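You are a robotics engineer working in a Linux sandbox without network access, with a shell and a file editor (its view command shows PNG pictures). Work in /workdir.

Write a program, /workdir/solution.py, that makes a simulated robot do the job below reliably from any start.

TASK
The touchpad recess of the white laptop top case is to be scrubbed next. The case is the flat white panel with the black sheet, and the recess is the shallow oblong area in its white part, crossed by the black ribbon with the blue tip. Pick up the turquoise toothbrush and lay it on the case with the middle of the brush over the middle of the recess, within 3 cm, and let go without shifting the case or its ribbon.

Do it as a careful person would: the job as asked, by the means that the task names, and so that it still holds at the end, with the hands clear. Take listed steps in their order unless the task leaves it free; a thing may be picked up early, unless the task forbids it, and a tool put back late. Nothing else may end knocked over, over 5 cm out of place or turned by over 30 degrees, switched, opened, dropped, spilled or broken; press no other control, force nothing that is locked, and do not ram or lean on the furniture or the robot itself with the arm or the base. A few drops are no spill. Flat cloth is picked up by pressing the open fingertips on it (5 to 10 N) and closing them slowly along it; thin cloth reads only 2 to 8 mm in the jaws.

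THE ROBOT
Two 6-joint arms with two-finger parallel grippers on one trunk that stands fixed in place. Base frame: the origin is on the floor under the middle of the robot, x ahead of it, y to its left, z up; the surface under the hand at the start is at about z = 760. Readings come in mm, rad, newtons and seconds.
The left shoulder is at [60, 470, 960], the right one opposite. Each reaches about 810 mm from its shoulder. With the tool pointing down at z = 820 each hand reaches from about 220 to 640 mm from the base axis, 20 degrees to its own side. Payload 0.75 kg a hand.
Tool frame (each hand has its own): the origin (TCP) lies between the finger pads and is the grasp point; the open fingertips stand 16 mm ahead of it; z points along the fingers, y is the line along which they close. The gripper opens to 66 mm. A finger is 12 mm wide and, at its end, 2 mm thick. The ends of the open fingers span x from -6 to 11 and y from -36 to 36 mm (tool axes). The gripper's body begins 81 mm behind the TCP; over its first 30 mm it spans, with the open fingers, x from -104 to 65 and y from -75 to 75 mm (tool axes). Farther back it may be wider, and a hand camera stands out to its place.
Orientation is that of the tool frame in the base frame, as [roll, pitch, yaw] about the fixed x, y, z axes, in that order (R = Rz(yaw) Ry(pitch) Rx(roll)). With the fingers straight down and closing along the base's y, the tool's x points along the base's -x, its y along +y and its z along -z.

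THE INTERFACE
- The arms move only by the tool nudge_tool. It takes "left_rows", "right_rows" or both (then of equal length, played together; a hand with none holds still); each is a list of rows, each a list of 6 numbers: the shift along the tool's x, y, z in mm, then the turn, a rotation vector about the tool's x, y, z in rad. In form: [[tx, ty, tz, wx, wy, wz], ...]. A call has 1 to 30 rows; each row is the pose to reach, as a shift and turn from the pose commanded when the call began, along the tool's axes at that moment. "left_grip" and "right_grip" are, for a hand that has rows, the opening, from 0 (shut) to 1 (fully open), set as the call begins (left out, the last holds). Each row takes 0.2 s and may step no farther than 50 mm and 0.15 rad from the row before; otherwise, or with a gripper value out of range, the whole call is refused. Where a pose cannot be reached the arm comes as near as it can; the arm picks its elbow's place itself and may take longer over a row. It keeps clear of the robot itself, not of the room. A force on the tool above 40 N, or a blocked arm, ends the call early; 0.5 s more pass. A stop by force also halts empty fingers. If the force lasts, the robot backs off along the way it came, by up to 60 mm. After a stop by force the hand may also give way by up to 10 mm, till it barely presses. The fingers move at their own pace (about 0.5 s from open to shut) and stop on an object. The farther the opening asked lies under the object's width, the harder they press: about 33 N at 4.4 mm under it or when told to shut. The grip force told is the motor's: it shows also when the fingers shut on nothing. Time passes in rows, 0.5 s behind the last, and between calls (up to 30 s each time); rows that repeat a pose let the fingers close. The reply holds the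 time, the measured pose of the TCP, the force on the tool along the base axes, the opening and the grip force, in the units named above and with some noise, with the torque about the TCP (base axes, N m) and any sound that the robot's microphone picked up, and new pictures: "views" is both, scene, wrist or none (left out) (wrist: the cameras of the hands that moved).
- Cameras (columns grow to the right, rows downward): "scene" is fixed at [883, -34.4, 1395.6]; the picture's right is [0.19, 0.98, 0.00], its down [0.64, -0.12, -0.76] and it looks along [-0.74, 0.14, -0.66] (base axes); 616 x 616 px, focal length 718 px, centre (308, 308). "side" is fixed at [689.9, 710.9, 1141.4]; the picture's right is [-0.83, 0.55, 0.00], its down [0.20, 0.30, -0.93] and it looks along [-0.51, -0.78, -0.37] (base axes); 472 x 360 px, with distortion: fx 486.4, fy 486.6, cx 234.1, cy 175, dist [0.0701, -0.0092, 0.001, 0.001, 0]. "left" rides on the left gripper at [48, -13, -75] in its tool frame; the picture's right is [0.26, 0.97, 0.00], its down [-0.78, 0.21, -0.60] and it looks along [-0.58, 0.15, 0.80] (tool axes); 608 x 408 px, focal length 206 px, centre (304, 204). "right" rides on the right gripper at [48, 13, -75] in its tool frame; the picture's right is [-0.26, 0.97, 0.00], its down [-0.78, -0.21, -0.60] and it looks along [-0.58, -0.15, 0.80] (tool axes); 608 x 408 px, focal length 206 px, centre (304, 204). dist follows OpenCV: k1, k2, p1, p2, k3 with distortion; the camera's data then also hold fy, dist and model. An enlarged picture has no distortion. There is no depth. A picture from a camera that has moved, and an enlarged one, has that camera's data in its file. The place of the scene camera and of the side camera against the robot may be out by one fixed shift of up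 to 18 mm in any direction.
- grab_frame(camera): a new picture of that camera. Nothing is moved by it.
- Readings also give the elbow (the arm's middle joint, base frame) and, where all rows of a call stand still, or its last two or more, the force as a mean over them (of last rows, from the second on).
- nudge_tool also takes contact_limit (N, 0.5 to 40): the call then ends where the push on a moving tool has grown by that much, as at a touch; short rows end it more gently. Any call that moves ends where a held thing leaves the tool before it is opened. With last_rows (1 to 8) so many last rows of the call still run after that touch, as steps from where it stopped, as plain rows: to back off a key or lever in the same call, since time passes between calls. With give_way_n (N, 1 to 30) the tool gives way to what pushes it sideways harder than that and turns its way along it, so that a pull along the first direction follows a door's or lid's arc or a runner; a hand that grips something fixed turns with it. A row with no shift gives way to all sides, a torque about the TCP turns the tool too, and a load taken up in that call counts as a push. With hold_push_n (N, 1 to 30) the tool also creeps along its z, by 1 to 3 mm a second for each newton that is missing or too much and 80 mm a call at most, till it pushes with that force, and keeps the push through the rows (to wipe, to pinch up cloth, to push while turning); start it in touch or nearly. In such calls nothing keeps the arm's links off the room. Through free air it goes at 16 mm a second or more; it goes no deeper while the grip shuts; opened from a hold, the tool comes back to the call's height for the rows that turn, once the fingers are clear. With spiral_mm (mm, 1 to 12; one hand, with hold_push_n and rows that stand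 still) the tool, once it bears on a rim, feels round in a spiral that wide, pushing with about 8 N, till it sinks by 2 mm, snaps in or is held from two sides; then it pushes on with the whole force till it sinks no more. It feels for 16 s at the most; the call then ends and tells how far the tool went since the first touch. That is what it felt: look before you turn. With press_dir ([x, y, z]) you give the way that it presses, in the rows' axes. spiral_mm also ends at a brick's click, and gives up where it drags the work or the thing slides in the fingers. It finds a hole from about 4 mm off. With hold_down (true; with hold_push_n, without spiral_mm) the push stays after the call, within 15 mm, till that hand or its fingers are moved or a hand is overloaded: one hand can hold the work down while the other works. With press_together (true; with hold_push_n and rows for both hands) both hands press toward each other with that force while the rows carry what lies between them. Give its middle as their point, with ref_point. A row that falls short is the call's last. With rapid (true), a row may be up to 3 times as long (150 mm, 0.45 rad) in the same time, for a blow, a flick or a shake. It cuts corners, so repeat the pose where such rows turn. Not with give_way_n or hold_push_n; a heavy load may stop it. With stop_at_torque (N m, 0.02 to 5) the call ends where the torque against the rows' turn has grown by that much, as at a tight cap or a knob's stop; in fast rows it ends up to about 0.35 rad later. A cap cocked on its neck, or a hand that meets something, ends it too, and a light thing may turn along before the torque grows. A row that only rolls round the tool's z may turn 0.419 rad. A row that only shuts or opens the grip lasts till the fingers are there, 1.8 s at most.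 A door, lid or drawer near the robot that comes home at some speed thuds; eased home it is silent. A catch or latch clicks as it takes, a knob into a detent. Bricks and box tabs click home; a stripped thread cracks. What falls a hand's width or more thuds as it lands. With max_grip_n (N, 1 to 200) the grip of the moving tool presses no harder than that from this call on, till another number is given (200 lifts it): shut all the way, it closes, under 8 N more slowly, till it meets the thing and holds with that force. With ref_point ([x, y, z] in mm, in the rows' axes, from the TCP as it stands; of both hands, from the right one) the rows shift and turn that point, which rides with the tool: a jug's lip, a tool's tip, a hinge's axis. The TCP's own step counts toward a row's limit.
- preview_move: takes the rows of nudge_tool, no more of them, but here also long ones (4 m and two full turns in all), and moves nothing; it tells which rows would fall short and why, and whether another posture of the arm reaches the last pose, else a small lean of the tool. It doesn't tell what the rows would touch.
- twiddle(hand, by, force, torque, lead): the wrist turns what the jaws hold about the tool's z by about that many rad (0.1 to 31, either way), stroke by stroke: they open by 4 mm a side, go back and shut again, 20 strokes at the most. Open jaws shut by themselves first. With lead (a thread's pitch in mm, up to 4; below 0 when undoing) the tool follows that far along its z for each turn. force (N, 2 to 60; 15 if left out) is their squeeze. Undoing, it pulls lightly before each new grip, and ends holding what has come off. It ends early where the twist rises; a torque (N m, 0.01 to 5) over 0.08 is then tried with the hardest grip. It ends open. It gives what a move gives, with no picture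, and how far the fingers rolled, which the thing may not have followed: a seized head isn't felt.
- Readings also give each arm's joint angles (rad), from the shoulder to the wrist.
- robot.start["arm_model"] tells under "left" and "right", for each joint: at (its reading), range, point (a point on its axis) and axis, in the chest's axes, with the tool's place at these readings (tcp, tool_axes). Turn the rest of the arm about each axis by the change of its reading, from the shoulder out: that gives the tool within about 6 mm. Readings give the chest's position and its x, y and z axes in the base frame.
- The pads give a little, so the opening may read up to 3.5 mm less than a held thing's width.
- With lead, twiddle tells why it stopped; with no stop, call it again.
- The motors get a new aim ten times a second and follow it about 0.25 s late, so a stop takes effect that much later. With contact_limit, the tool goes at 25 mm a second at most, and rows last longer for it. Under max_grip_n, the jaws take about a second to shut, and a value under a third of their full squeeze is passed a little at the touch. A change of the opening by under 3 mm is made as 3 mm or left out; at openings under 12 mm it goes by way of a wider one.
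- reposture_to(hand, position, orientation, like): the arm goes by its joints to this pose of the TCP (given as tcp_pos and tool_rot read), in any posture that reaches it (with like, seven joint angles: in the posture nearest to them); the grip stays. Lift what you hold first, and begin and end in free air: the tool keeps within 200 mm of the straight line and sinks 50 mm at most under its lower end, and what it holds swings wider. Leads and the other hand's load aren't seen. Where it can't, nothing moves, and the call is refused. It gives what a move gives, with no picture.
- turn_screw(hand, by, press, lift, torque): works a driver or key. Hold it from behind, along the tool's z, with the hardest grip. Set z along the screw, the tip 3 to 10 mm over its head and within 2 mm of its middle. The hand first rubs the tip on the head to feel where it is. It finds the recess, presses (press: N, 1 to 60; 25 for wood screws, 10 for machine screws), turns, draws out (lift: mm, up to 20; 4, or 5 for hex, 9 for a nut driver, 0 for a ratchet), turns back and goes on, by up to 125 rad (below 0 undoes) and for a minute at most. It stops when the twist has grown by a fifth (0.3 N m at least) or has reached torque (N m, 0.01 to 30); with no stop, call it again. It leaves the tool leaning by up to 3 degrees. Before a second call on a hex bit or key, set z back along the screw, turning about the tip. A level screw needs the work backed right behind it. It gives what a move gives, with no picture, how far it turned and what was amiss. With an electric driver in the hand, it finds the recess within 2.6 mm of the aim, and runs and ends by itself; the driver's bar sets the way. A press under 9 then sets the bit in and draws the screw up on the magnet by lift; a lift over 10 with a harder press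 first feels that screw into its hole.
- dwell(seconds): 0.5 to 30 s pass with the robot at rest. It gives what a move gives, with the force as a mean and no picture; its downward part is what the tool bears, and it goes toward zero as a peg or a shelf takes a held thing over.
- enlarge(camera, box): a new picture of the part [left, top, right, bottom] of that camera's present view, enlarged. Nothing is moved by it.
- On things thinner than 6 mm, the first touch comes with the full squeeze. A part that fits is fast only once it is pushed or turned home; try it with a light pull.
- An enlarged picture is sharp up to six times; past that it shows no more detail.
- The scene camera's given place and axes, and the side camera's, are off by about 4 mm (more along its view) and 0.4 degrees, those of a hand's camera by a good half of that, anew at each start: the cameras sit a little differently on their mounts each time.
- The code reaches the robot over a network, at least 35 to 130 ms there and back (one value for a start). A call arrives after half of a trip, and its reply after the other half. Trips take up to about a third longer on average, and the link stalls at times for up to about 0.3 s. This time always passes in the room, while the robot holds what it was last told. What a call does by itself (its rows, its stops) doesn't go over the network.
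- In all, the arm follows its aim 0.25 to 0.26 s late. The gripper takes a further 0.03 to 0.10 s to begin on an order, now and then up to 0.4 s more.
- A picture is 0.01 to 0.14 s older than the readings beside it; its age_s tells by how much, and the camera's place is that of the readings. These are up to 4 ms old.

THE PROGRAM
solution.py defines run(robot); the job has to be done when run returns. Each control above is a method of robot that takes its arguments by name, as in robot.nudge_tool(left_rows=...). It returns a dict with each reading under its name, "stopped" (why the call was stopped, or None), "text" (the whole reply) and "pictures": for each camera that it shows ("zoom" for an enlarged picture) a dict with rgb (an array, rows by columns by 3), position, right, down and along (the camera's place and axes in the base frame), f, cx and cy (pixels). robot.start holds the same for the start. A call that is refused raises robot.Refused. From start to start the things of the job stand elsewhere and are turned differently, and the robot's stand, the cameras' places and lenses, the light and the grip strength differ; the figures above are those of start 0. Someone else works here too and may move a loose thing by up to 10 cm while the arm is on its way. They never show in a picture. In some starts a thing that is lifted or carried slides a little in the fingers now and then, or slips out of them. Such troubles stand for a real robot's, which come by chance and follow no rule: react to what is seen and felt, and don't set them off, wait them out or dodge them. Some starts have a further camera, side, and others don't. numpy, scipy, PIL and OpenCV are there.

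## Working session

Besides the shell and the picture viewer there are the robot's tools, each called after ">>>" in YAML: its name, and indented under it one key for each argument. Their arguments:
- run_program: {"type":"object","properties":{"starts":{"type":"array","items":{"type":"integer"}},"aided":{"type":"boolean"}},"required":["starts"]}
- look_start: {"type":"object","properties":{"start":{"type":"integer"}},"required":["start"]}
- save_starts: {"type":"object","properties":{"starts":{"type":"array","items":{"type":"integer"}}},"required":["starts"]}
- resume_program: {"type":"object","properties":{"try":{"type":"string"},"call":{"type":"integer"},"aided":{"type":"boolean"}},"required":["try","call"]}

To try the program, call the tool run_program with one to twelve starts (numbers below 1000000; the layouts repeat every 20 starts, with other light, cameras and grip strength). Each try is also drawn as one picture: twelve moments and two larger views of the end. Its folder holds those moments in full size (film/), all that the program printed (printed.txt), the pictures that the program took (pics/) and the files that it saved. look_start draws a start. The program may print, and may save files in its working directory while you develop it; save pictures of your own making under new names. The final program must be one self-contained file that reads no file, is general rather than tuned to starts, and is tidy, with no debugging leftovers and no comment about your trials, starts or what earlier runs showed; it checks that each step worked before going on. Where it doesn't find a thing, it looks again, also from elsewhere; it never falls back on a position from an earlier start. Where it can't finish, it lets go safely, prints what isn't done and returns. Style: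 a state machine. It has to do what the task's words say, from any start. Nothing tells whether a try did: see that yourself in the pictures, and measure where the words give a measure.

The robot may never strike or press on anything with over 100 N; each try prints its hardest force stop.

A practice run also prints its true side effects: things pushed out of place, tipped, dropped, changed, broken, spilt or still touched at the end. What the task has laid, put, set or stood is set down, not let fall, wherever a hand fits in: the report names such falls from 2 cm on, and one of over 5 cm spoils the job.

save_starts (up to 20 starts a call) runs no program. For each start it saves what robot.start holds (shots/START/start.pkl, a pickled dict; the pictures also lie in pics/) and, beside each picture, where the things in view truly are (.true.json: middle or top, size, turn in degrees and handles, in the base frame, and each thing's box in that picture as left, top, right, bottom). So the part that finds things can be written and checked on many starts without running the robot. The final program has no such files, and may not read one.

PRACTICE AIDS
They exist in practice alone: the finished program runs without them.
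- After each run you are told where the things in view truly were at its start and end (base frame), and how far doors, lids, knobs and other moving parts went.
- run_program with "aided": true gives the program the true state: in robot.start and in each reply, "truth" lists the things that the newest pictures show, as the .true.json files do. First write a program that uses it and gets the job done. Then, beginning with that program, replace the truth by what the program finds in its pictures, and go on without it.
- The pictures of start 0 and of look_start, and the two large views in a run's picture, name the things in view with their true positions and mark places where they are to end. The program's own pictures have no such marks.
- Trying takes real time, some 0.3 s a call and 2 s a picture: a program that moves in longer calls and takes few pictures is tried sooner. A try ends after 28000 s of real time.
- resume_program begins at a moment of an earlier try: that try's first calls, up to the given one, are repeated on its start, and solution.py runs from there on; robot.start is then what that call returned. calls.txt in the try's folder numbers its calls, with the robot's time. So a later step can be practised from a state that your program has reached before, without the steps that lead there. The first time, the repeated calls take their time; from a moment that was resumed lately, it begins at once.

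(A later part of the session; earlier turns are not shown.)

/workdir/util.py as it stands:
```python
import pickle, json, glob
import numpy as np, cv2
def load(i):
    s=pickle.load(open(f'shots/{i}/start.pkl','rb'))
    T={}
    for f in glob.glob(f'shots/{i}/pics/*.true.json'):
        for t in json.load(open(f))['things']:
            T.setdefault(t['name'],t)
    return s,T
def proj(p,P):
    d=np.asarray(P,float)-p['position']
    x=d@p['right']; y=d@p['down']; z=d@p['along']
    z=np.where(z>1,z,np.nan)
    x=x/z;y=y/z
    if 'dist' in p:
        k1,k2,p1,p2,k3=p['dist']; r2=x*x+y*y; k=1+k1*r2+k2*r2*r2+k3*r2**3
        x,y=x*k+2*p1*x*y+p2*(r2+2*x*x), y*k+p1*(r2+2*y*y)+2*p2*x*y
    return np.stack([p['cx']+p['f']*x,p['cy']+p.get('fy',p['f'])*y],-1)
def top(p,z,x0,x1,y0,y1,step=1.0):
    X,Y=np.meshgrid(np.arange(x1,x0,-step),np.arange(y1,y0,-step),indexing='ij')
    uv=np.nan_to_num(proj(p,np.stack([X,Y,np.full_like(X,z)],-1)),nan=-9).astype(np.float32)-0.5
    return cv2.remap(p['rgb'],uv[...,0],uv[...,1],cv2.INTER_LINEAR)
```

```bash
mkdir -p /workdir/src; cd /workdir; cat > src/vision.py <<'E'
"""Lay the turquoise toothbrush over the touchpad recess of the laptop top case.

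Lengths are in mm, angles in rad, forces in N, and places in the base frame.
"""
from collections import namedtuple

import cv2
import numpy as np
from scipy.ndimage import gaussian_filter1d
from scipy.optimize import least_squares
from scipy.spatial.transform import Rotation

UP = np.array([0.0, 0.0, 1.0])
BENCH_Z = 760.0
BENCH_AREA = (150.0, 850.0, -600.0, 600.0)

# The brush: its width along its length, from the head (-) to the tail (+).
BRUSH_HALF = 82.0
BRUSH_AXIS = 5.0  # height of the handle's axis over what it lies on
BRUSH_WIDTHS = np.array([(-82, 0), (-80, 3), (-58, 6), (-50, 5.5), (-30, 6.5), (-15, 10),
                         (-2, 12), (10, 10.5), (28, 14.5), (45, 16), (62, 14), (74, 10.5),
                         (81, 5), (82, 0)])

# The case in its own axes: x from the recess toward the black sheet, y along its length.
CASE_FLOOR = 6.0
CASE_HEIGHT = 13.0
CASE_OUTLINE = np.array([(-93.5, -143.5), (93.5, -143.5), (93.5, 143.5), (-93.5, 143.5)])
CASE_SHEET = np.array([(-19.6, -126), (68, -126), (68, 126), (-19.6, 126), (-19.6, 30.4),
                       (-8.1, 30.4), (-8.1, 74.7), (21.2, 74.7), (21.2, 20.9), (26.7, 20.9),
                       (26.7, -64.3), (15.6, -64.3), (15.6, -58.3), (-8.1, -58.3),
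                       (-8.1, -15.5), (-19.6, -15.5)])
CASE_LABEL = np.array([(40.2, 46.2), (53.3, 46.2), (53.3, 65.2), (40.2, 65.2)])
CASE_RIBBON = np.array([(-116, -29), (-13, -29), (-13, -5), (-116, -5.0)])
CASE_RECESS = np.array([-48.0, -22.0])

# A finger's hull in the tool frame, with y counted outward from its pad.
FINGER_HULL = np.array([(x, y, z) for z, half, thick in ((17, 7.5, 3), (-42, 14, 42), (-81, 20, 42))
                        for x in (-half, half) for y in (-0.5, thick)])

Brush = namedtuple("Brush", "middle yaw match seen")  # yaw points to the tail
Case = namedtuple("Case", "middle yaw match")


def wrap(angle):
    return (angle + np.pi) % (2 * np.pi) - np.pi


def heading(yaw):
    return np.array([np.cos(yaw), np.sin(yaw), 0.0])


def on_case(case, points):
    """Base-frame places, on the case's floor, of points given in the case's axes."""
    axes = np.array([heading(case.yaw), heading(case.yaw + np.pi / 2)])
    return case.middle + np.asarray(points, float) @ axes


def case_coordinates(case, points):
    axes = np.array([heading(case.yaw), heading(case.yaw + np.pi / 2)])
    return (np.asarray(points, float) - case.middle) @ axes.T


def bench_grid(area, step, z):
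    """Points of a level grid; rows run along x and columns along y."""
    x, y = np.meshgrid(np.arange(area[0], area[1], step), np.arange(area[2], area[3], step),
                       indexing="ij")
    return np.dstack([x, y, np.full_like(x, z)])


class View:
    """One picture with its camera; a hand's picture also knows where its fingers are."""

    def __init__(self, picture, tcp=None, axes=None, opening=None):
        self.rgb = np.asarray(picture["rgb"], np.float32)
        self.position = np.asarray(picture["position"], float)
        self.axes = np.array([picture["right"], picture["down"], picture["along"]], float)
        self.focal = np.array([picture["f"], picture.get("fy", picture["f"])])
        self.centre = np.array([picture["cx"], picture["cy"]]) - 0.5
        self.dist = np.asarray(picture.get("dist", np.zeros(5)), float)
        self.tcp = tcp
        self.clear = np.ones(self.rgb.shape[:2], np.float32)
        if tcp is not None:
            for side in (-1, 1):
                hull = (FINGER_HULL + (0, opening / 2, 0)) * (1, side, 1)
                outline = self.project(tcp + hull @ axes.T).round().astype(np.int32)
                cv2.fillConvexPoly(self.clear, cv2.convexHull(outline), 0)

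    def project(self, points):
        local = (points - self.position) @ self.axes.T
        flat = local[..., :2] / np.maximum(local[..., 2:], 1.0)
        r2 = np.minimum((flat ** 2).sum(-1, keepdims=True), 2.0)
        return flat * (1 + self.dist[0] * r2 + self.dist[1] * r2 ** 2) * self.focal + self.centre

    def rays(self, pixels):
        flat = (pixels - self.centre) / self.focal
        r2 = (flat ** 2).sum(-1, keepdims=True)
        flat = flat / (1 + self.dist[0] * r2 + self.dist[1] * r2 ** 2)
        return np.column_stack([flat, np.ones(len(flat))]) @ self.axes

    def sample(self, image, points):
        """What an image of this view holds at a 2-D array of places; 0 outside it."""
        pixels = np.clip(self.project(points), -9, 9999).astype(np.float32)
        return cv2.remap(image, pixels, None, cv2.INTER_LINEAR)

    def turquoise(self):
        red, green, blue = cv2.split(cv2.GaussianBlur(self.rgb, (0, 0), 0.7))
        return ((green - red > 0.13 * (green + red) + 5) & (blue > 0.7 * green)
                & (blue < 1.15 * green)).astype(np.uint8)

    def surfaces(self):
        """How white, how dark and how much like the wooden bench each pixel is, 0 to 1."""
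        rgb = cv2.GaussianBlur(self.rgb, (0, 0), 0.8)
        light = rgb.min(2)
        level = max(np.percentile(light, 97), 120.0)
        paper = np.median(rgb[light >= np.percentile(light, 97)], axis=0)
        red, _, blue = cv2.split(rgb * np.clip(paper.mean() / paper, 0.85, 1.15).astype(np.float32))
        wood = np.clip(((red - blue) / (red + blue + 30) - 0.07) / 0.08, 0, 1)
        pale = np.clip((light / level - 0.35) / 0.25, 0, 1)
        keep = self.clear * (1 - self.turquoise())
        return cv2.merge([(keep * layer).astype(np.float32)
                          for layer in (pale * (1 - wood), (1 - pale) * (1 - wood), wood)])


def find_brush(view, origin, normal=UP):
    """The brush, taken to have its axis in the plane through origin; None if it isn't seen."""
    mask = view.turquoise()
    count, labels, stats, _ = cv2.connectedComponentsWithStats(mask)
    rows, columns = np.nonzero(mask)
    if len(rows) < 40:
        return None
    rays = view.rays(np.column_stack([columns, rows]))
    slope = np.minimum(rays @ normal, -1e-3)
    depth = ((origin - view.position) @ normal) / slope
    points = view.position + depth[:, None] * rays
    areas = depth ** 2 / view.focal.prod() / -slope
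    inside = ((points[:, 0] > BENCH_AREA[0]) & (points[:, 0] < BENCH_AREA[1])
              & (points[:, 1] > BENCH_AREA[2]) & (points[:, 1] < BENCH_AREA[3]))
    found = []
    for label in 1 + np.argsort(-stats[1:, cv2.CC_STAT_AREA])[:4]:
        seed = inside & (labels[rows, columns] == label)
        if seed.sum() >= 30 and 250 < areas[seed].sum() < 5000:
            found.append(fit_brush(view, points[inside], areas[inside], seed[inside]))
    found = [brush for brush in found if brush.match > 0.8 and brush.seen > 0.3]
    return max(found, key=lambda brush: brush.match * brush.seen, default=None)


def fit_brush(view, points, areas, member):
    """Match the brush's outline to the turquoise points that lie in line with a blob."""
    for _ in range(2):
        centre = np.average(points[member], axis=0, weights=areas[member])
        axis = np.linalg.eigh(np.cov(points[member].T, aweights=areas[member]))[1][:, -1]
        along = (points - centre) @ axis
        aside = np.linalg.norm(points - centre - along[:, None] * axis, axis=1)
        member = member | ((aside < 9) & (np.abs(along) < 130))
    stations = np.arange(-200.0, 201.0)
    widths = np.histogram(along[member], len(stations), (-200.5, 200.5), weights=areas[member])[0]
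    widths = gaussian_filter1d(widths, 2.0)
    clear = view.sample(view.clear, (centre + stations[:, None] * axis)[None])[0] > 0.9
    clear = np.convolve(~clear, np.ones(9), "same") == 0
    shifts = np.arange(-100.0, 101.0)
    fits = []
    for sign in (1, -1):
        models = np.interp(sign * (stations - shifts[:, None]), *BRUSH_WIDTHS.T)
        shown = models * clear
        match = shown @ widths / (np.linalg.norm(shown, axis=1)
                                  * np.linalg.norm(widths * clear) + 1e-6)
        best = np.argmax(match)
        fits.append(Brush(centre + shifts[best] * axis, np.arctan2(sign * axis[1], sign * axis[0]),
                          match[best], shown[best].sum() / models[best].sum()))
    return max(fits, key=lambda brush: brush.match)


def case_template(yaw, step):
    """Evidence that white, dark and wood give for the case, on a grid about its middle."""
    half = int(np.ceil(200 / step))
    template = np.zeros((2 * half + 1, 2 * half + 1, 3), np.float32)
    turned = Case(np.zeros(3), yaw, 0)
    for outline, evidence in ((CASE_OUTLINE + 14 * np.sign(CASE_OUTLINE), (-1, -0.3, 0.6)),
                              (CASE_OUTLINE, (1, -1, -1)), (CASE_SHEET, (-0.7, 1, -1)),
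                              (CASE_LABEL, (1, -1, -1)), (CASE_RIBBON, (-0.5, 1, -0.5))):
        corners = (on_case(turned, outline)[:, 1::-1] / step + half) * 16
        cv2.fillPoly(template, [corners.round().astype(np.int32)], evidence, shift=4)
    return template


def find_case(view, near=None):
    """The case, sought all over the bench or within 13 cm of a former sighting; or None."""
    step = 4.0
    if near is None:
        area, yaws = BENCH_AREA, np.arange(-np.pi, np.pi, np.pi / 36)
    else:
        area = np.repeat(near.middle[:2], 2) + (-132, 133, -132, 133)
        yaws = near.yaw + np.arange(-0.6, 0.61, 0.06)
    grid = bench_grid(np.add(area, (-200, 200, -200, 200)), step, BENCH_Z + CASE_FLOOR)
    surfaces = view.surfaces()
    plan = view.sample(surfaces, grid)
    best = (-np.inf,)
    for yaw in yaws:
        scores = cv2.matchTemplate(plan, case_template(yaw, step), cv2.TM_CCORR)
        _, score, _, (column, row) = cv2.minMaxLoc(scores)
        best = max(best, (score, row, column, yaw))
    _, row, column, yaw = best
    margin = int(np.ceil(200 / step))
    case = refine_case(view, surfaces, Case(grid[row + margin, column + margin], yaw, 0))
    return case if case is not None and case.match > 0.6 else None


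def case_edges():
    """Points on the case's white edges, their normals toward the white, and their weights."""
    points, normals, weights = [], [], []
    for outline, inward, weight in ((CASE_OUTLINE, 1, 0.4), (CASE_SHEET, -1, 1), (CASE_LABEL, 1, 1)):
        for start, end in zip(outline, np.roll(outline, -1, axis=0)):
            length = np.linalg.norm(end - start)
            along = (end - start) / length
            for distance in np.arange(3.0, length - 2, 4.0):
                points.append(start + distance * along)
                normals.append(inward * np.array([-along[1], along[0]]))
                weights.append(weight)
    points, normals, weights = np.array(points), np.array(normals), np.array(weights)
    covered = np.all((points > CASE_RIBBON.min(0) - 6) & (points < CASE_RIBBON.max(0) + 6), axis=1)
    return points[~covered], normals[~covered], weights[~covered]


def refine_case(view, surfaces, case):
    """Fit the case's edges. A hand's true tilt is fitted too, as its reading is a few degrees off."""
    points, normals, weights = case_edges()
    pivot = view.position if view.tcp is None else view.tcp
    doubt = np.array([1e3, 1e3, 5.0, 1e3] + [0.003 if view.tcp is None else 0.07] * 2)
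    first = np.r_[case.middle, case.yaw, 0.0, 0.0]

    def placed(pose, local):
        tilt = Rotation.from_rotvec([pose[4], pose[5], 0.0]).as_matrix()
        return pivot + (on_case(Case(pose[:3], pose[3], 0), local) - pivot) @ tilt.T

    def misfit(pose, rays, used):
        origin, x_end, y_end = placed(pose, [(0, 0), (1, 0), (0, 1)])
        axes = np.array([x_end - origin, y_end - origin])
        normal = np.cross(*axes)
        hits = view.position + rays * ((origin - view.position) @ normal / (rays @ normal))[:, None]
        gaps = (((hits - origin) @ axes.T - points[used]) * normals[used]).sum(1)
        return np.r_[gaps * weights[used], (pose - first) / doubt]

    pose = first
    for span in (14, 9, 5, 4):
        offsets = np.arange(-span - 4, span + 4.1, 0.5)
        probes = placed(pose, points[:, None] + offsets[:, None] * normals[:, None])
        samples = view.sample(surfaces, probes)
        steps = gaussian_filter1d(samples[..., 0], 3.0, axis=1, order=1)[:, 8:-8] * 7.5
        middle = len(offsets) // 2
        shown = samples.sum(2)[:, middle - 8:middle + 9].min(1) > 0.9
        used = shown & (steps.max(1) > 0.4)
        if used.sum() < 25:
            return None
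        peaks = 8 + np.argmax(steps * (1 - 0.4 * (offsets[8:-8] / span) ** 2), axis=1)
        rays = probes[used, peaks[used]] - view.position
        fit = least_squares(misfit, pose, args=(rays, used), loss="soft_l1", f_scale=0.7,
                            x_scale=[1, 1, 1, 0.01, 0.01, 0.01])
        pose = fit.x
    agreed = np.abs(fit.fun[:used.sum()]) < 1.5
    fixes = np.abs(normals[used][agreed]).sum(0)
    if fixes.min() < 6:
        return None
    view.debug = (pose, placed(pose, points[used]), agreed, fixes)
    return Case(pose[:3], wrap(pose[3]), agreed.sum() / shown.sum())
E
cat > t_start.py <<'E'
import sys,time; sys.path.insert(0,'src')
from vision import *
from util import load
def mkview(r,c):
    if c in('left','right'):
        return View(r['pictures'][c],np.array(r[c+'_tcp_pos']),Rotation.from_euler('xyz',r[c+'_tool_rot']).as_matrix(),r[c+'_opening'])
    return View(r['pictures'][c])
if __name__=='__main__':
  np.set_printoptions(precision=0,suppress=True)
  for i in map(int,sys.argv[1:]):
    s,T=load(i); out=f'{i:3d} '
    for c in ('scene','side','left','right'):
        if c not in s['pictures']: continue
        v=mkview(s,c); t=time.time()
        b=find_brush(v,np.array([0,0,765.])); k=find_case(v)
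        out+=f'|{c[:2]} '
        out+='B-- ' if b is None else f"B{b.middle[0]-T['old toothbrush']['centre'][0]:.0f},{b.middle[1]-T['old toothbrush']['centre'][1]:.0f},{np.degrees(wrap(b.yaw-np.pi/2)):.0f} {b.match:.2f}/{b.seen:.1f} "
        if k is None: out+='C-- '
        else:
            e=on_case(k,CASE_RECESS)-T['touchpad recess']['top']
            out+=f"C{e[0]:.0f},{e[1]:.0f},{e[2]:.0f},{np.degrees(k.yaw):.0f} {k.match:.2f} "
            if c=='right': out+=str(np.degrees(v.debug[0][4:]))
    print(out)
  print(time.time()-t)
E
python3 t_start.py $(seq 0 19)
```

```text
  0 |sc B-15,-4,1 1.00/1.0 C-1,-10,-3,0 0.89 |si B-12,-10,-0 1.00/1.0 C-7,-10,7,-0 0.77 |le B-5,-17,3 0.99/1.0 C-- |ri B73,-688,8 0.81/1.0 C-7,-10,11,-4 0.82 [6. 8.]
  1 |sc B-1,13,1 1.00/1.0 C24,-1,-3,0 0.96 |si B-1,8,0 0.98/1.0 C6,6,2,-0 0.93 |le B3,-2,-2 0.99/1.0 C-- |ri B39,50,171 0.98/0.5 C-0,-19,7,-7 0.88 [4. 2.]
  2 |sc B-3,2,1 1.00/1.0 C20,-9,-9,0 0.95 |si B13,4,0 1.00/1.0 C10,-8,-7,0 0.71 |le B6,-10,-3 0.99/1.0 C-16,-5,3,-3 0.99 |ri B22,-20,-4 0.99/1.0 C2,-9,17,-5 0.60 [-1.  3.]
  3 |sc B7,6,0 0.98/1.0 C35,-8,4,-0 0.96 |si B6,-4,-1 0.98/1.0 C7,-7,2,-0 0.83 |le B9,0,1 0.99/1.0 C8,-1,7,2 0.96 |ri B-17,45,180 0.96/0.3 C8,-1,11,1 0.64 [2. 7.]
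  4 |sc B2,-1,0 0.99/1.0 C4,-4,-4,0 0.78 |si B2,-16,-1 0.98/1.0 C-- |le B-15,-6,5 0.99/1.0 C12,3,11,4 0.87 |ri B9,57,-1 0.99/0.8 C-- 
  5 |sc B9,-2,-0 0.99/1.0 C13,-5,11,-0 0.89 |si B4,5,1 0.98/1.0 C18,-8,-12,-0 0.88 |le B-4,-3,-1 0.99/1.0 C-18,7,-2,-1 0.79 |ri B-16,11,6 0.99/1.0 C4,6,9,7 0.66 [ 1. -1.]
  6 |sc B-9,-11,0 0.99/1.0 C-14,-13,10,-0 0.93 |si B-9,-6,0 0.98/1.0 C-2,-10,-12,-0 0.88 |le B9,25,8 0.89/0.5 C-- |ri B15,37,-4 0.98/0.4 C-2,-12,6,-3 0.97 [2. 2.]
  7 |sc B-6,20,1 1.00/1.0 C13,15,-2,-0 0.92 |si B0,8,-0 0.99/1.0 C3,7,6,-0 0.82 |le B-18,-7,2 0.99/1.0 C8,4,11,2 0.93 |ri B10,-55,1 0.96/1.0 C10,-2,5,-1 0.86 [-6. -1.]
  8 |sc B-8,1,0 1.00/1.0 C5,-6,-6,-0 0.94 |si B-16,-7,-0 0.99/1.0 C-4,-4,2,-0 0.86 |le B-3,14,-2 0.99/1.0 C-2,2,23,-2 0.79 |ri B-14,35,1 0.99/0.9 C-- 
  9 |sc B21,8,-1 1.00/1.0 C5,11,20,-2 0.71 |si B9,12,1 0.97/1.0 C23,3,-7,0 0.85 |le B0,11,-0 0.99/1.0 C3,5,0,0 0.96 |ri B17,23,-4 0.99/1.0 C1,-2,7,-3 0.76 [3. 1.]
 10 |sc B-8,15,1 0.99/1.0 C12,-2,-10,-0 0.92 |si B-3,6,0 0.99/1.0 C-3,1,3,0 0.80 |le B-8,16,-3 1.00/0.7 C-- |ri B-- C4,1,9,-2 0.90 [-5. -2.]
 11 |sc B1,0,-0 0.98/1.0 C8,-18,11,-0 0.94 |si B-1,-14,0 0.99/1.0 C2,-21,-4,0 0.67 |le B19,-1,7 0.94/0.6 C-- |ri B-- C-8,-8,8,-3 0.76 [6. 4.]
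 12 |sc B-8,15,-0 1.00/1.0 C-11,8,-0,0 0.88 |si B-10,1,-0 0.99/1.0 C-5,0,6,-0 0.78 |le B-3,3,-4 0.99/1.0 C-26,3,-14,-5 0.93 |ri B-- C1,-1,6,-1 0.76 [2. 3.]
 13 |sc B-3,-3,-0 0.99/1.0 C-14,-14,16,-1 0.87 |si B-- C-- |le B-- C-1,3,5,-1 0.96 |ri B-- C-5,5,-2,2 0.85 [2. 0.]
 14 |sc B8,8,-0 0.99/1.0 C-9,4,15,-1 0.96 |si B-2,5,-0 0.99/1.0 C9,9,7,-0 0.92 |le B1,4,1 0.98/1.0 C1,2,15,1 0.85 |ri B-- C8,-6,1,2 0.92 [-1. -0.]
 15 |sc B-1,1,-0 0.99/1.0 C19,-12,-6,-0 0.96 |si B7,-18,0 0.99/1.0 C7,-23,-0,-0 0.65 |le B10,-7,3 0.99/1.0 C18,-3,7,3 0.99 |ri B15,16,177 0.98/0.5 C-- 
 16 |sc B-9,8,0 1.00/1.0 C2,4,-5,-1 0.90 |si B-6,5,1 0.99/1.0 C2,1,-6,-0 0.85 |le B21,10,7 0.94/0.6 C10,-5,7,1 0.89 |ri B-- C1,-8,2,-0 0.92 [2. 3.]
 17 |sc B11,2,0 1.00/1.0 C13,-4,3,0 0.88 |si B3,4,-1 0.97/1.0 C-- |le B5,9,1 0.99/1.0 C-- |ri B10,36,-1 0.98/0.6 C3,-1,5,-1 0.64 [1. 1.]
 18 |sc B1,-2,0 1.00/1.0 C18,-6,-1,0 0.91 |si B12,-11,1 0.99/1.0 C7,-5,8,0 0.73 |le B-15,-18,1 0.99/1.0 C-15,-1,-22,-1 0.88 |ri B-14,5,1 0.97/0.5 C2,-3,3,2 0.96 [1. 3.]
 19 |sc B2,-10,0 0.99/1.0 C5,-13,-0,0 0.86 |si B-1,4,0 0.97/1.0 C10,-8,-10,-0 0.82 |le B-8,-4,0 0.99/0.9 C-- |ri B-19,51,-1 0.99/1.0 C8,-2,21,2 0.62 [5. 7.]
0.5702207088470459
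```

```bash
cd /workdir; cat > ov.py <<'E'
from t_start import *
import pickle
from PIL import Image
def overlay(v,k,b=None,S=1.5):
    im=(v.rgb*(0.6+0.4*v.clear[...,None])).astype(np.uint8); im[v.clear==0,0]+=40
    im=cv2.resize(im,None,fx=S,fy=S,interpolation=cv2.INTER_CUBIC)
    P=lambda p:tuple(((v.project(p)+.5)*S-.5).round().astype(int))
    if hasattr(v,'debug'):
        for p,a in zip(v.debug[1],v.debug[2]): cv2.circle(im,P(p),1,(0,255,0) if a else (255,0,0),-1)
    if b is not None:
        for s in (-82,0,82): cv2.circle(im,P(b.middle+s*heading(b.yaw)),3,(255,255,0),-1)
    return im
def sheet(ims,cols,fn='pics/a.png'):
    H=max(i.shape[0] for i in ims); W=max(i.shape[1] for i in ims)
    ims=[np.pad(i,((0,H-i.shape[0]),(0,W-i.shape[1]),(0,0))) for i in ims]
    while len(ims)%cols: ims.append(ims[0]*0)
    Image.fromarray(np.vstack([np.hstack(ims[i:i+cols]) for i in range(0,len(ims),cols)])).save(fn)
if __name__=='__main__':
    ims=[]
    for i,c in ((3,'scene'),(9,'scene'),(0,'right'),(8,'right')):
        s,T=load(i); v=mkview(s,c); k=find_case(v); b=find_brush(v,np.array([0,0,765.]))
        im=overlay(v,k,b); ims.append(im[-612:])
    sheet(ims,2)
E
python3 ov.py
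```

```text
(no output)
```

View /workdir/pics/a.png

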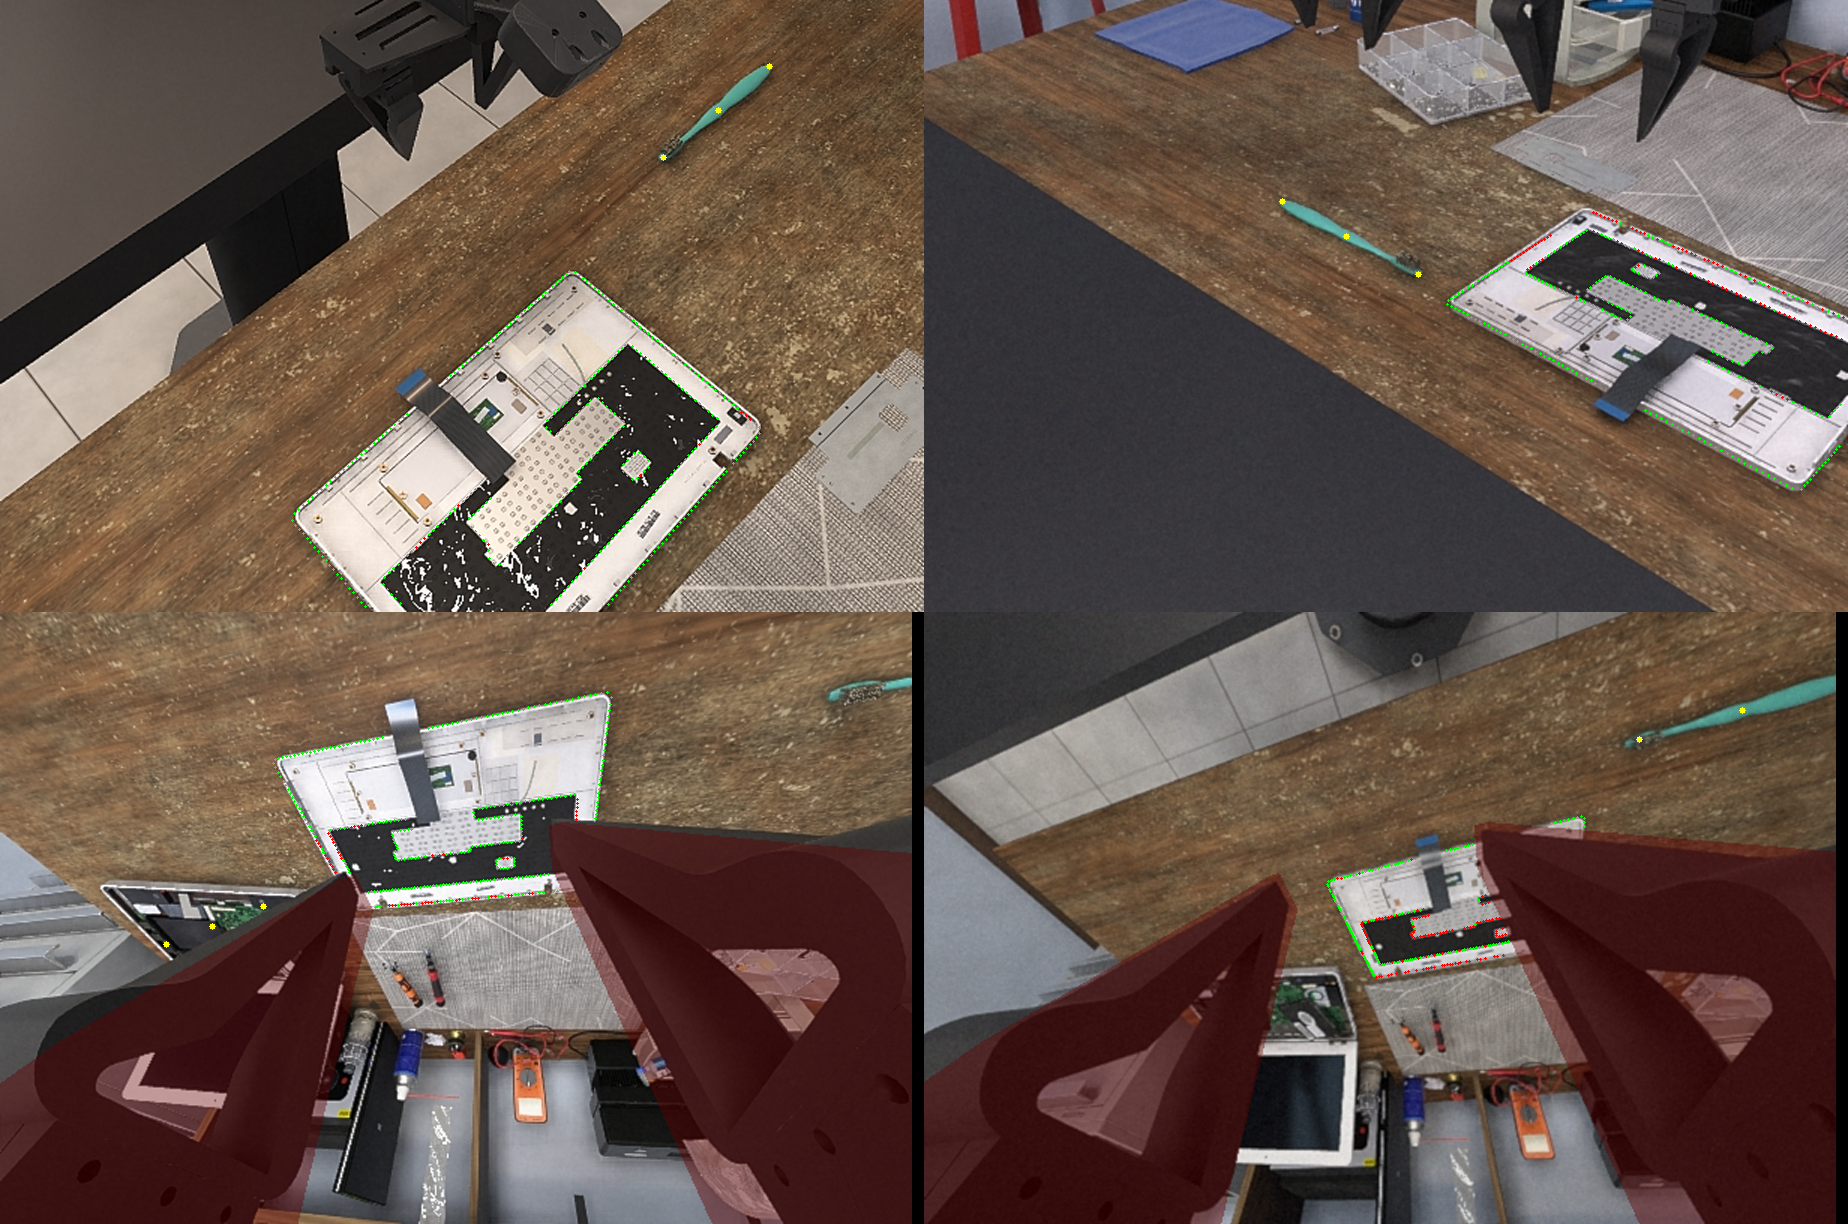

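```bash
cd /workdir; cat > calib.py <<'E'
from ov import *
import vision as V
views=[]
for i in range(20):
    s,T=load(i)
    for c in ('scene',):
        views.append((mkview(s,c),T,0))
for run in ('002_start0','003_start8'):
    for tag,r in pickle.load(open(f'runs/{run}/log.pkl','rb')):
        if tag in('r900','r830') or (tag in('check','carry','aim') and 'right' in r.get('pictures',{})):
            views.append((mkview(r,'right'),None,1))
points,normals,weights=case_edges()
# id of each straight edge
key=[(tuple(n.round()),round(float(p@n),1),w) for p,n,w in zip(points,normals,weights)]
ids={k:i for i,k in enumerate(sorted(set(key)))}; eid=np.array([ids[k] for k in key]); rim=weights<1
data=[]
for v,T,hand in views:
    k=find_case(v)
    if k is None: continue
    pose=v.debug[0]; pivot=v.position if v.tcp is None else v.tcp
    tilt=Rotation.from_rotvec([pose[4],pose[5],0]).as_matrix()
    off=np.arange(-10,10.1,0.25)
    probes=pivot+(on_case(k,points[:,None]+off[:,None]*normals[:,None])-pivot)@tilt.T
    sm=v.sample(v.surfaces(),probes); st=gaussian_filter1d(sm[...,0],4.,axis=1,order=1)*10
    cam=case_coordinates(k,v.position)
    near=rim&(((cam-points)*normals).sum(1)<0)
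    used=(sm.sum(2).min(1)>0.9)&(st[:,12:-12].max(1)>0.5)&~near
    pk=12+st[:,12:-12].argmax(1)
    data.append((v,pose,used,probes[used,pk[used]]-v.position,T,pivot))
n=len(ids)
def res(x):
    dz=x[0]; e=x[1:1+n]; out=[e*0.02]
    for j,(v,p0,used,rays,T,pivot) in enumerate(data):
        p=x[1+n+6*j:7+n+6*j]
        tilt=Rotation.from_rotvec([p[4],p[5],0]).as_matrix()
        o,a,b=pivot+(on_case(Case(p[:3],p[3],0),[(0,0),(1,0),(0,1)])-pivot)@tilt.T
        ax=np.array([a-o,b-o]); nr=np.cross(*ax)
        hits=v.position+rays*(((o-v.position)@nr+dz*rim[used])/(rays@nr))[:,None]
        out.append((((hits-o)@ax.T-points[used])*normals[used]).sum(1)-e[eid[used]])
        out.append(p[4:]/(0.007 if v.tcp is None else 0.07))
    # gauge: outline symmetric, of true size
    out.append(np.array([e[i]*30 for k,i in ids.items() if k[2]<1]))
    return np.concatenate(out)
x0=np.r_[7,np.zeros(n),np.concatenate([d[1] for d in data])]
f=least_squares(res,x0,loss='soft_l1',f_scale=0.5,x_scale='jac',max_nfev=40)
print('rim over sheet',f.x[0],'median resid',np.median(abs(f.fun)))
for k,i in ids.items():
    nrm=np.array(k[0]); ax=int(abs(nrm[1])); print('xy'[ax],round(k[1]*nrm[ax],1),'->',round((k[1]+f.x[1+i])*nrm[ax],1),k[2])
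E=np.array([f.x[1+n+6*j:4+n+6*j]-d[4]['laptop top case']['centre'] for j,d in enumerate(data) if d[4]])
print(E.mean(0),E.std(0))
E
python3 calib.py
```

```text
rim over sheet 3.530199798692023 median resid 0.25611917083879787
x 93.5 -> 93.4 0.4
x 53.3 -> 53.9 1.0
x 26.7 -> 27.6 1.0
x 21.2 -> 22.1 1.0
x -19.6 -> -18.5 1.0
y 143.5 -> 143.5 0.4
y 74.7 -> 74.1 1.0
y 65.2 -> 64.7 1.0
y 30.4 -> 30.0 1.0
y 20.9 -> 20.9 1.0
y -126.0 -> -124.6 1.0
y -143.5 -> -143.5 0.4
y -64.3 -> -64.7 1.0
y -58.3 -> -58.8 1.0
y 46.2 -> 45.1 1.0
y 126.0 -> 123.5 1.0
x -93.5 -> -93.4 0.4
x -8.1 -> -8.1 1.0
x 15.6 -> 15.6 1.0
x 40.2 -> 40.0 1.0
x 68.0 -> 67.9 1.0
[ 3.14416818 -1.68321285  9.35592069] [ 9.85442194 10.36185392  9.86934282]
```

```bash
cd /workdir; python3 - <<'E'
s=open('src/vision.py').read()
a=s.index('CASE_FLOOR ='); b=s.index('CASE_RIBBON =')
s=s[:a]+'''CASE_FLOOR = 7.0
CASE_RIM = 5.0  # over the floor
CASE_OUTLINE = np.array([(-94, -144), (94, -144), (94, 144), (-94, 144.0)])
CASE_SHEET = np.array([(-19, -125), (68, -125), (68, 124.5), (-19, 124.5), (-19, 30), (-8, 30),
                       (-8, 74.5), (22, 74.5), (22, 21), (27.5, 21), (27.5, -65), (15.5, -65),
                       (15.5, -59), (-8, -59), (-8, -15.5), (-19, -15.5)])
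CASE_LABEL = np.array([(40, 45.5), (54, 45.5), (54, 65), (40, 65)])
'''+s[b:]
a=s.index('def find_brush'); b=s.index('def case_template')
s=s[:a]+'''def find_brush(view, origin, normal=UP):
    """The brush, taken to have its axis in the plane through origin; None if it isn't seen."""
    mask = view.turquoise()
    _, labels, stats, _ = cv2.connectedComponentsWithStats(mask)
    rows, columns = np.nonzero(mask)
    rays = view.rays(np.column_stack([columns, rows]))
    slope = np.maximum(-rays @ normal, 1e-3)
    depth = (view.position - origin) @ normal / slope
    points = view.position + depth[:, None] * rays
    areas = depth ** 2 / view.focal.prod() / slope
    inside = np.all((points[:, :2] > BENCH_AREA[::2]) & (points[:, :2] < BENCH_AREA[1::2]), axis=1)
    found = []
    for label in 1 + np.argsort(-stats[1:, cv2.CC_STAT_AREA])[:4]:
        blob = inside & (labels[rows, columns] == label)
        if blob.sum() >= 30 and 250 < areas[blob].sum() < 6000:
            found.append(fit_brush(view, normal, points[inside], areas[inside], blob[inside]))
    found = [brush for brush in found if brush.match > 0.88 and brush.seen > 0.45]
    return max(found, key=lambda brush: brush.match * brush.seen, default=None)


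def fit_brush(view, normal, points, areas, member):
    """Match the brush's widths to those of the turquoise points that lie in line with a blob."""
    for _ in range(2):
        centre = np.average(points[member], axis=0, weights=areas[member])
        axis = np.linalg.eigh(np.cov(points[member].T, aweights=areas[member]))[1][:, -1]
        along = (points - centre) @ axis
        aside = (points - centre) @ np.cross(normal, axis)
        member = member | ((np.abs(aside) < 9) & (np.abs(along) < 130))
    sight = view.position - centre
    widening = np.hypot(1, BRUSH_ROUNDNESS * (sight @ np.cross(normal, axis)) / (sight @ normal))
    stations = np.arange(-200.0, 201.0)
    widths = np.histogram(along[member], len(stations), (-200.5, 200.5), weights=areas[member])[0]
    hidden = view.sample(view.clear, (centre + stations[:, None] * axis)[None])[0] < 0.9
    clear = np.convolve(hidden, np.ones(9), "same") == 0
    widths = clear * gaussian_filter1d(widths, 2.0) / widening
    shifts = np.arange(-100.0, 101.0)
    fits = []
    for sign in (1, -1):
        models = np.interp(sign * (stations - shifts[:, None]), *BRUSH_WIDTHS.T)
        shown = models * clear
        scale = np.clip(shown @ widths / ((shown ** 2).sum(1) + 1e-6), 0.75, 1.3)
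        match = 1 - ((widths - scale[:, None] * shown) ** 2).sum(1) / (widths @ widths + 1e-6)
        best = np.argmax(match)
        fits.append(Brush(centre + shifts[best] * axis, np.arctan2(sign * axis[1], sign * axis[0]),
                          match[best], shown[best].sum() / models[best].sum()))
    return max(fits, key=lambda brush: brush.match)


'''+s[b:]
s=s.replace("BRUSH_WIDTHS = np","BRUSH_ROUNDNESS = 0.65  # the handle's height over its width\nBRUSH_WIDTHS = np")
s=s.replace("(blue > 0.7 * green)","(blue > 0.75 * green)")
a=s.index('def case_edges')
s=s[:a]+'''def case_edges(viewpoint):
    """Points on the white edges seen from a viewpoint, with normals to the white and heights."""
    edges = []
    for outline, inward, height in ((CASE_OUTLINE, 1, CASE_RIM), (CASE_SHEET, -1, 0),
                                    (CASE_LABEL, 1, 0)):
        for start, end in zip(outline, np.roll(outline, -1, axis=0)):
            length = np.linalg.norm(end - start)
            along = (end - start) / length
            normal = inward * np.array([-along[1], along[0]])
            outer_wall_shows = height > 0 and (viewpoint - start) @ normal < 0
            for distance in np.arange(3.0, length - 2, 4.0):
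                point = start + distance * along
                if not outer_wall_shows and gap_to_box(point, CASE_RIBBON) > 6:
                    edges.append((point, normal, height))
    return (np.array(column) for column in zip(*edges))


def gap_to_box(points, corners):
    beyond = np.maximum(corners.min(0) - points, points - corners.max(0))
    return np.linalg.norm(np.maximum(beyond, 0), axis=-1)


def refine_case(view, surfaces, case):
    """Fit the case's edges, and with them a hand's tilt, which is read a few degrees off."""
    points, normals, heights = case_edges(case_coordinates(case, view.position))
    on_hand = view.tcp is not None
    pivot = view.tcp if on_hand else view.position
    doubt = np.array([1e3, 1e3, 4.0, 1e3, 0.06, 0.06] if on_hand else [1e3, 1e3, 1, 1e3, 1e-4, 1e-4])
    first = np.r_[case.middle, case.yaw, 0.0, 0.0]

    def frame(pose):
        tilt = Rotation.from_rotvec([pose[4], pose[5], 0.0]).as_matrix()
        axes = np.array([heading(pose[3]), heading(pose[3] + np.pi / 2), UP]) @ tilt.T
        return pivot + tilt @ (pose[:3] - pivot), axes

    def gaps(pose, rays, used):
        origin, axes = frame(pose)
        eye, rays = axes @ (view.position - origin), rays @ axes.T
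        hits = eye + rays * ((heights[used] - eye[2]) / rays[:, 2])[:, None]
        return ((hits[:, :2] - points[used]) * normals[used]).sum(1)

    def misfit(pose, rays, used):
        return np.r_[0.5 * np.arcsinh(gaps(pose, rays, used)), (pose - first) / doubt]

    pose = first
    for span in (14, 9, 5, 4):
        offsets = np.arange(-span - 4, span + 4.1, 0.5)
        across = points[:, None] + offsets[:, None] * normals[:, None]
        origin, axes = frame(pose)
        probes = origin + across @ axes[:2] + heights[:, None, None] * axes[2]
        samples = view.sample(surfaces, probes)
        steps = 7.5 * gaussian_filter1d(samples[..., 0], 3.0, axis=1, order=1)[:, 8:-8]
        shown = samples.sum(2)[:, np.abs(offsets) <= 4].min(1) > 0.9
        used = shown & (steps.max(1) > 0.4)
        if used.sum() < 25:
            return None
        peaks = 8 + np.argmax(steps * (1 - 0.4 * (offsets[8:-8] / span) ** 2), axis=1)
        rays = probes[used, peaks[used]] - view.position
        pose = least_squares(misfit, pose, args=(rays, used), x_scale="jac").x
    agreed = np.abs(gaps(pose, rays, used)) < 2.0
    view.debug = (pose, probes[used, len(offsets) // 2], agreed, np.abs(normals[used][agreed]).sum(0))
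    if np.abs(normals[used][agreed]).sum(0).min() < 6:
        return None
    return Case(pose[:3], wrap(pose[3]), agreed.sum() / shown.sum())
'''
open('src/vision.py','w').write(s)
E
python3 t_start.py $(seq 0 19)
```

```text
  0 |sc B-15,-4,1 0.99/1.0 C-11,-9,2,0 0.94 |si B-12,-10,-0 0.99/1.0 C-11,-12,3,-0 0.82 |le B-5,-17,3 0.98/1.0 C-- |ri B-- C-10,-4,5,-5 0.95 [5. 7.]
  1 |sc B-1,13,1 0.99/1.0 C4,7,3,0 0.96 |si B-1,8,0 0.95/1.0 C1,4,2,-0 0.86 |le B3,-2,-2 0.98/1.0 C-- |ri B-- C1,-16,3,-7 0.95 [3. 2.]
  2 |sc B-3,2,1 0.99/1.0 C5,-5,3,1 1.00 |si B13,4,0 0.99/1.0 C-- |le B6,-10,-3 0.97/1.0 C-13,-4,-0,-3 0.92 |ri B22,-20,-4 0.98/1.0 C-5,-8,7,-4 0.80 [-1.  0.]
  3 |sc B7,6,0 0.97/1.0 C9,-2,3,-0 0.93 |si B6,-4,-1 0.94/1.0 C4,-11,0,-0 0.81 |le B9,0,1 0.98/1.0 C11,-0,0,1 0.94 |ri B-- C6,-1,2,1 0.92 [2. 5.]
  4 |sc B2,-1,0 0.97/1.0 C2,-2,-1,0 0.84 |si B2,-16,-1 0.96/1.0 C-- |le B-15,-6,5 0.98/1.0 C15,1,-0,4 0.89 |ri B9,57,-1 0.98/0.8 C0,12,4,-0 0.88 [3. 0.]
  5 |sc B9,-2,-0 0.99/1.0 C9,-3,3,-0 0.86 |si B4,5,1 0.97/1.0 C7,-4,2,0 0.97 |le B-4,-3,-1 0.99/1.0 C-- |ri B-16,11,6 0.98/1.0 C6,11,4,6 0.89 [-0. -1.]
  6 |sc B-9,-11,0 0.98/1.0 C-10,-17,1,0 0.84 |si B-9,-6,0 0.97/1.0 C-9,-8,-0,-0 0.99 |le B-- C-- |ri B-- C1,-8,3,-4 0.96 [1. 2.]
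  7 |sc B-6,20,1 1.00/1.0 C-3,14,3,0 0.96 |si B0,8,-0 0.99/1.0 C1,4,2,-0 0.83 |le B-18,-7,2 0.98/1.0 C6,5,1,1 0.85 |ri B10,-55,1 0.93/1.0 C13,-7,2,-0 0.95 [-5. -1.]
  8 |sc B-8,1,0 1.00/1.0 C-8,-2,1,-0 0.95 |si B-16,-7,-0 0.99/1.0 C-9,-5,3,-0 0.82 |le B-3,14,-2 0.98/1.0 C-2,3,1,-3 0.91 |ri B-14,35,1 0.98/0.9 C3,7,3,3 0.79 [3. 2.]
  9 |sc B21,8,-1 0.99/1.0 C21,5,0,0 0.98 |si B9,12,1 0.95/1.0 C12,4,1,0 1.00 |le B0,11,-0 0.98/1.0 C2,9,-0,-0 0.98 |ri B17,23,-4 0.98/1.0 C-2,-2,-0,-3 0.94 [ 2. -0.]
 10 |sc B-8,15,1 0.97/1.0 C-3,7,2,0 0.93 |si B-3,6,0 0.99/1.0 C-3,-5,-1,0 0.74 |le B-8,16,-3 0.99/0.7 C-- |ri B-- C4,-2,5,-1 0.95 [-4. -2.]
 11 |sc B1,0,-0 0.96/1.0 C0,-9,3,-0 0.99 |si B-1,-14,0 0.99/1.0 C0,-22,-2,0 0.66 |le B-- C-- |ri B-- C-9,-5,3,-4 0.93 [5. 3.]
 12 |sc B-8,15,-0 0.99/1.0 C-10,13,-1,-0 0.87 |si B-10,1,-0 0.99/1.0 C-8,-1,0,-0 0.79 |le B-3,3,-4 0.98/1.0 C-23,0,-3,-5 0.96 |ri B-- C-1,-2,0,-1 0.96 [2. 2.]
 13 |sc B-3,-3,-0 0.99/1.0 C-3,-9,1,-0 0.92 |si B-- C-- |le B-- C-2,4,-0,-2 0.97 |ri B-- C-6,6,-4,2 0.95 [2. 0.]
 14 |sc B8,8,-0 0.99/1.0 C6,2,1,-0 0.94 |si B-2,5,-0 0.99/1.0 C2,3,3,-0 0.82 |le B1,4,1 0.97/1.0 C12,3,2,0 0.90 |ri B-- C6,-5,-2,2 0.96 [-1. -1.]
 15 |sc B-1,1,-0 0.98/1.0 C0,-5,2,-0 0.95 |si B7,-18,0 0.99/1.0 C7,-26,-2,-0 0.68 |le B10,-7,3 0.98/1.0 C17,-2,1,2 1.00 |ri B15,16,177 0.95/0.5 C2,-11,4,-2 0.79 [-1.  1.]
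 16 |sc B-9,8,0 0.99/1.0 C-10,4,-0,-0 0.93 |si B-6,5,1 0.98/1.0 C-5,2,0,0 0.98 |le B-- C12,-5,-0,1 0.92 |ri B-- C0,-6,-2,-1 0.95 [1. 3.]
 17 |sc B11,2,0 0.99/1.0 C13,1,1,0 0.87 |si B3,4,-1 0.94/1.0 C-- |le B5,9,1 0.98/1.0 C-- |ri B10,36,-1 0.97/0.6 C4,1,4,-1 0.91 [0. 1.]
 18 |sc B1,-2,0 0.99/1.0 C2,-5,1,0 0.95 |si B12,-11,1 0.99/1.0 C14,-19,-1,0 0.69 |le B-15,-18,1 0.98/1.0 C-10,-9,-2,-0 0.94 |ri B-14,5,1 0.93/0.5 C3,-2,1,2 0.97 [1. 3.]
 19 |sc B2,-10,0 0.98/1.0 C4,-12,1,0 0.89 |si B-1,4,0 0.94/1.0 C-1,-10,2,-0 0.98 |le B-8,-4,0 0.98/0.9 C-- |ri B-19,51,-1 0.99/1.0 C-3,3,6,1 0.84 [4. 4.]
0.5600736141204834
```

```bash
cd /workdir; cat > t_log.py <<'E'
from ov import *
np.set_printoptions(precision=0,suppress=True)
ims=[]
for tag,r in pickle.load(open(sys.argv[1]+'/log.pkl','rb')):
    for c in ('left','right'):
        if c not in r['pictures']: continue
        v=mkview(r,c); T=r['T']; tb=T['old toothbrush']; t0=time.time()
        out=f'{tag:8s}{c[0]} z{v.tcp[2]:.0f} '
        if r[c+'_opening']<20:
            R=Rotation.from_euler('xyz',r[c+'_tool_rot']).as_matrix(); res=[]
            for p in np.radians(np.arange(-9,31,3)):
                b=find_brush(v,v.tcp+11*R[:,2],-np.cos(p)*R[:,2]-np.sin(p)*R[:,0])
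                if b: res.append((b.match,p,b))
            _,p,b=max(res) if res else (0,0,None); out+=f"droop {np.degrees(p):.0f}/{tb['tilt']} "
        else: b=find_brush(v,np.array([0,0,tb['foot_top_z'][0]+5.]))
        out+='B-- ' if b is None else f"B{b.middle[:2]-tb['centre'][:2]},{np.degrees(wrap(b.yaw-np.pi-np.radians(tb['yaw']))):.0f} {b.match:.2f}/{b.seen:.1f} "
        k=find_case(v,Case(np.array(T['laptop top case']['centre'])+[10,-15,0],0.03,1))
        if k is None: out+='C-- '
        else: out+=f"C{on_case(k,CASE_RECESS)-T['touchpad recess']['top']},{np.degrees(k.yaw):.0f} {k.match:.2f} tilt{np.degrees(v.debug[0][4:])}"
        if hasattr(v,'debug'): out+=f' {v.debug[3]}'
        print(out,f'{time.time()-t0:.1f}s')
        if f'{tag}:{c}' in sys.argv[2:]: ims.append(overlay(v,k,b,1.))
if ims: sheet(ims,3)
E
python3 t_log.py runs/003_start8 carry:left aim:left hover:right carry:right aim:right check:right; python3 t_log.py runs/004_start1 | grep -E "LIFT|GRIP" | head -8
```

```text
start   l z1047 B[-3. 14.],-2 0.98/1.0 C[-2.  3.  1.],-3 0.88 tilt[1. 3.] [87. 62.] 0.1s
start   r z1023 B[-14.  35.],1 0.98/0.9 C[3. 7. 3.],3 0.79 tilt[3. 2.] [125.  76.] 0.1s
hover   l z875 B[-3.  9.],-3 0.98/1.0 C[-11.   1.   2.],-3 0.69 tilt[1. 2.] [162.  32.] 0.1s
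near    l z836 B[-2.  8.],-3 0.99/1.0 C[-13.  -0.   3.],-2 0.68 tilt[2. 2.] [156.  34.] 0.1s
near    l z804 B-- C--  [122.  22.] 0.1s
near    l z789 B[-3.  5.],-3 0.99/1.0 C--  0.1s
pre     l z779 B[-3.  4.],-3 0.99/1.0 C--  0.1s
grip    l z779 droop 3/0 B[-3.  4.],-3 1.00/0.5 C--  0.2s
lift    l z809 droop 12/9 B[-3.  5.],-3 1.00/0.5 C--  0.2s
carry   l z818 droop 12/8 B[1. 9.],-2 1.00/0.5 C[-1. -1.  1.],-2 0.88 tilt[3. 1.] [86. 42.] 0.2s
aim     l z794 droop 9/8 B[0. 9.],-3 1.00/0.5 C[-1. -1.  0.],-1 0.87 tilt[3. 1.] [78. 18.] 0.2s
down    l z777 droop 3/1 B[1. 8.],-2 1.00/0.5 C[ 1. -1. -2.],-2 0.81 tilt[2. 0.] [56. 12.] 0.2s
release l z776 B[ 0. 10.],-3 0.98/1.0 C[-4.  1.  1.],-3 0.75 tilt[1. 1.] [45. 15.] 0.1s
check   l z842 B[-0. 11.],-3 0.98/1.0 C[-2.  1.  1.],-3 0.93 tilt[1. 1.] [101.  80.] 0.1s
park    l z977 B-- C[-12.  -5.  -1.],-3 0.62 tilt[1. 1.] [123.  41.] 0.1s
hover   r z876 B[-3.  9.],2 0.99/1.0 C[-1.  5.  0.],2 0.91 tilt[2. 0.] [77. 21.] 0.1s
near    r z838 B[-3.  8.],2 0.99/1.0 C[-0.  5. -1.],2 0.98 tilt[2. 0.] [44. 15.] 0.1s
near    r z805 B[-2.  7.],2 0.99/1.0 C--  0.1s
near    r z790 B[-2.  7.],2 0.99/1.0 C--  0.1s
pre     r z779 B[-3.  6.],2 0.99/1.0 C--  0.1s
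grip    r z779 droop 3/0 B[-2.  5.],2 1.00/0.5 C--  0.2s
lift    r z796 droop 12/8 B[-1.  7.],2 1.00/0.5 C--  0.2s
carry   r z823 droop 3/10 B[1. 4.],3 1.00/0.5 C[1. 2. 1.],2 0.99 tilt[3. 1.] [134.   9.] 0.3s
aim     r z803 droop 6/9 B[0. 5.],2 1.00/0.5 C[0. 2. 1.],2 1.00 tilt[3. 1.] [113.   9.] 0.2s
down    r z786 droop -3/1 B[1. 5.],3 1.00/0.6 C[-0.  2.  1.],2 0.93 tilt[ 2. -0.] [81. 10.] 0.2s
release r z786 B[-1.  5.],2 0.99/1.0 C[1. 1. 1.],3 0.90 tilt[1. 0.] [88. 16.] 0.1s
check   r z851 B[-1.  9.],2 0.98/1.0 C[2. 4. 2.],2 0.92 tilt[1. 1.] [156.  29.] 0.1s
park    r z977 B-- C[-5.  1.  1.],2 0.96 tilt[3. 1.] [47. 27.] 0.1s
GRIP44  l z776 droop 18/1 B[-1.  2.],1 0.99/0.5 C--  0.2s
LIFT44  l z806 droop 18/3 B[-1.  3.],1 0.99/0.5 C--  0.2s
GRIP36  l z776 droop 6/0 B[-3. -1.],-2 1.00/0.5 C--  0.2s
LIFT36  l z805 droop 15/2 B[-2.  2.],-1 1.00/0.5 C--  0.2s
GRIP30  l z776 droop -6/0 B[-4. -2.],-4 1.00/0.5 C--  0.2s
LIFT30  l z802 droop -6/3 B[-4. -1.],-4 1.00/0.5 C--  0.2s
GRIP24  l z776 droop -9/0 B[-4.  1.],-5 1.00/0.5 C--  0.2s
LIFT24  l z803 droop -9/3 B[-4.  1.],-4 1.00/0.5 C--  0.2s
```

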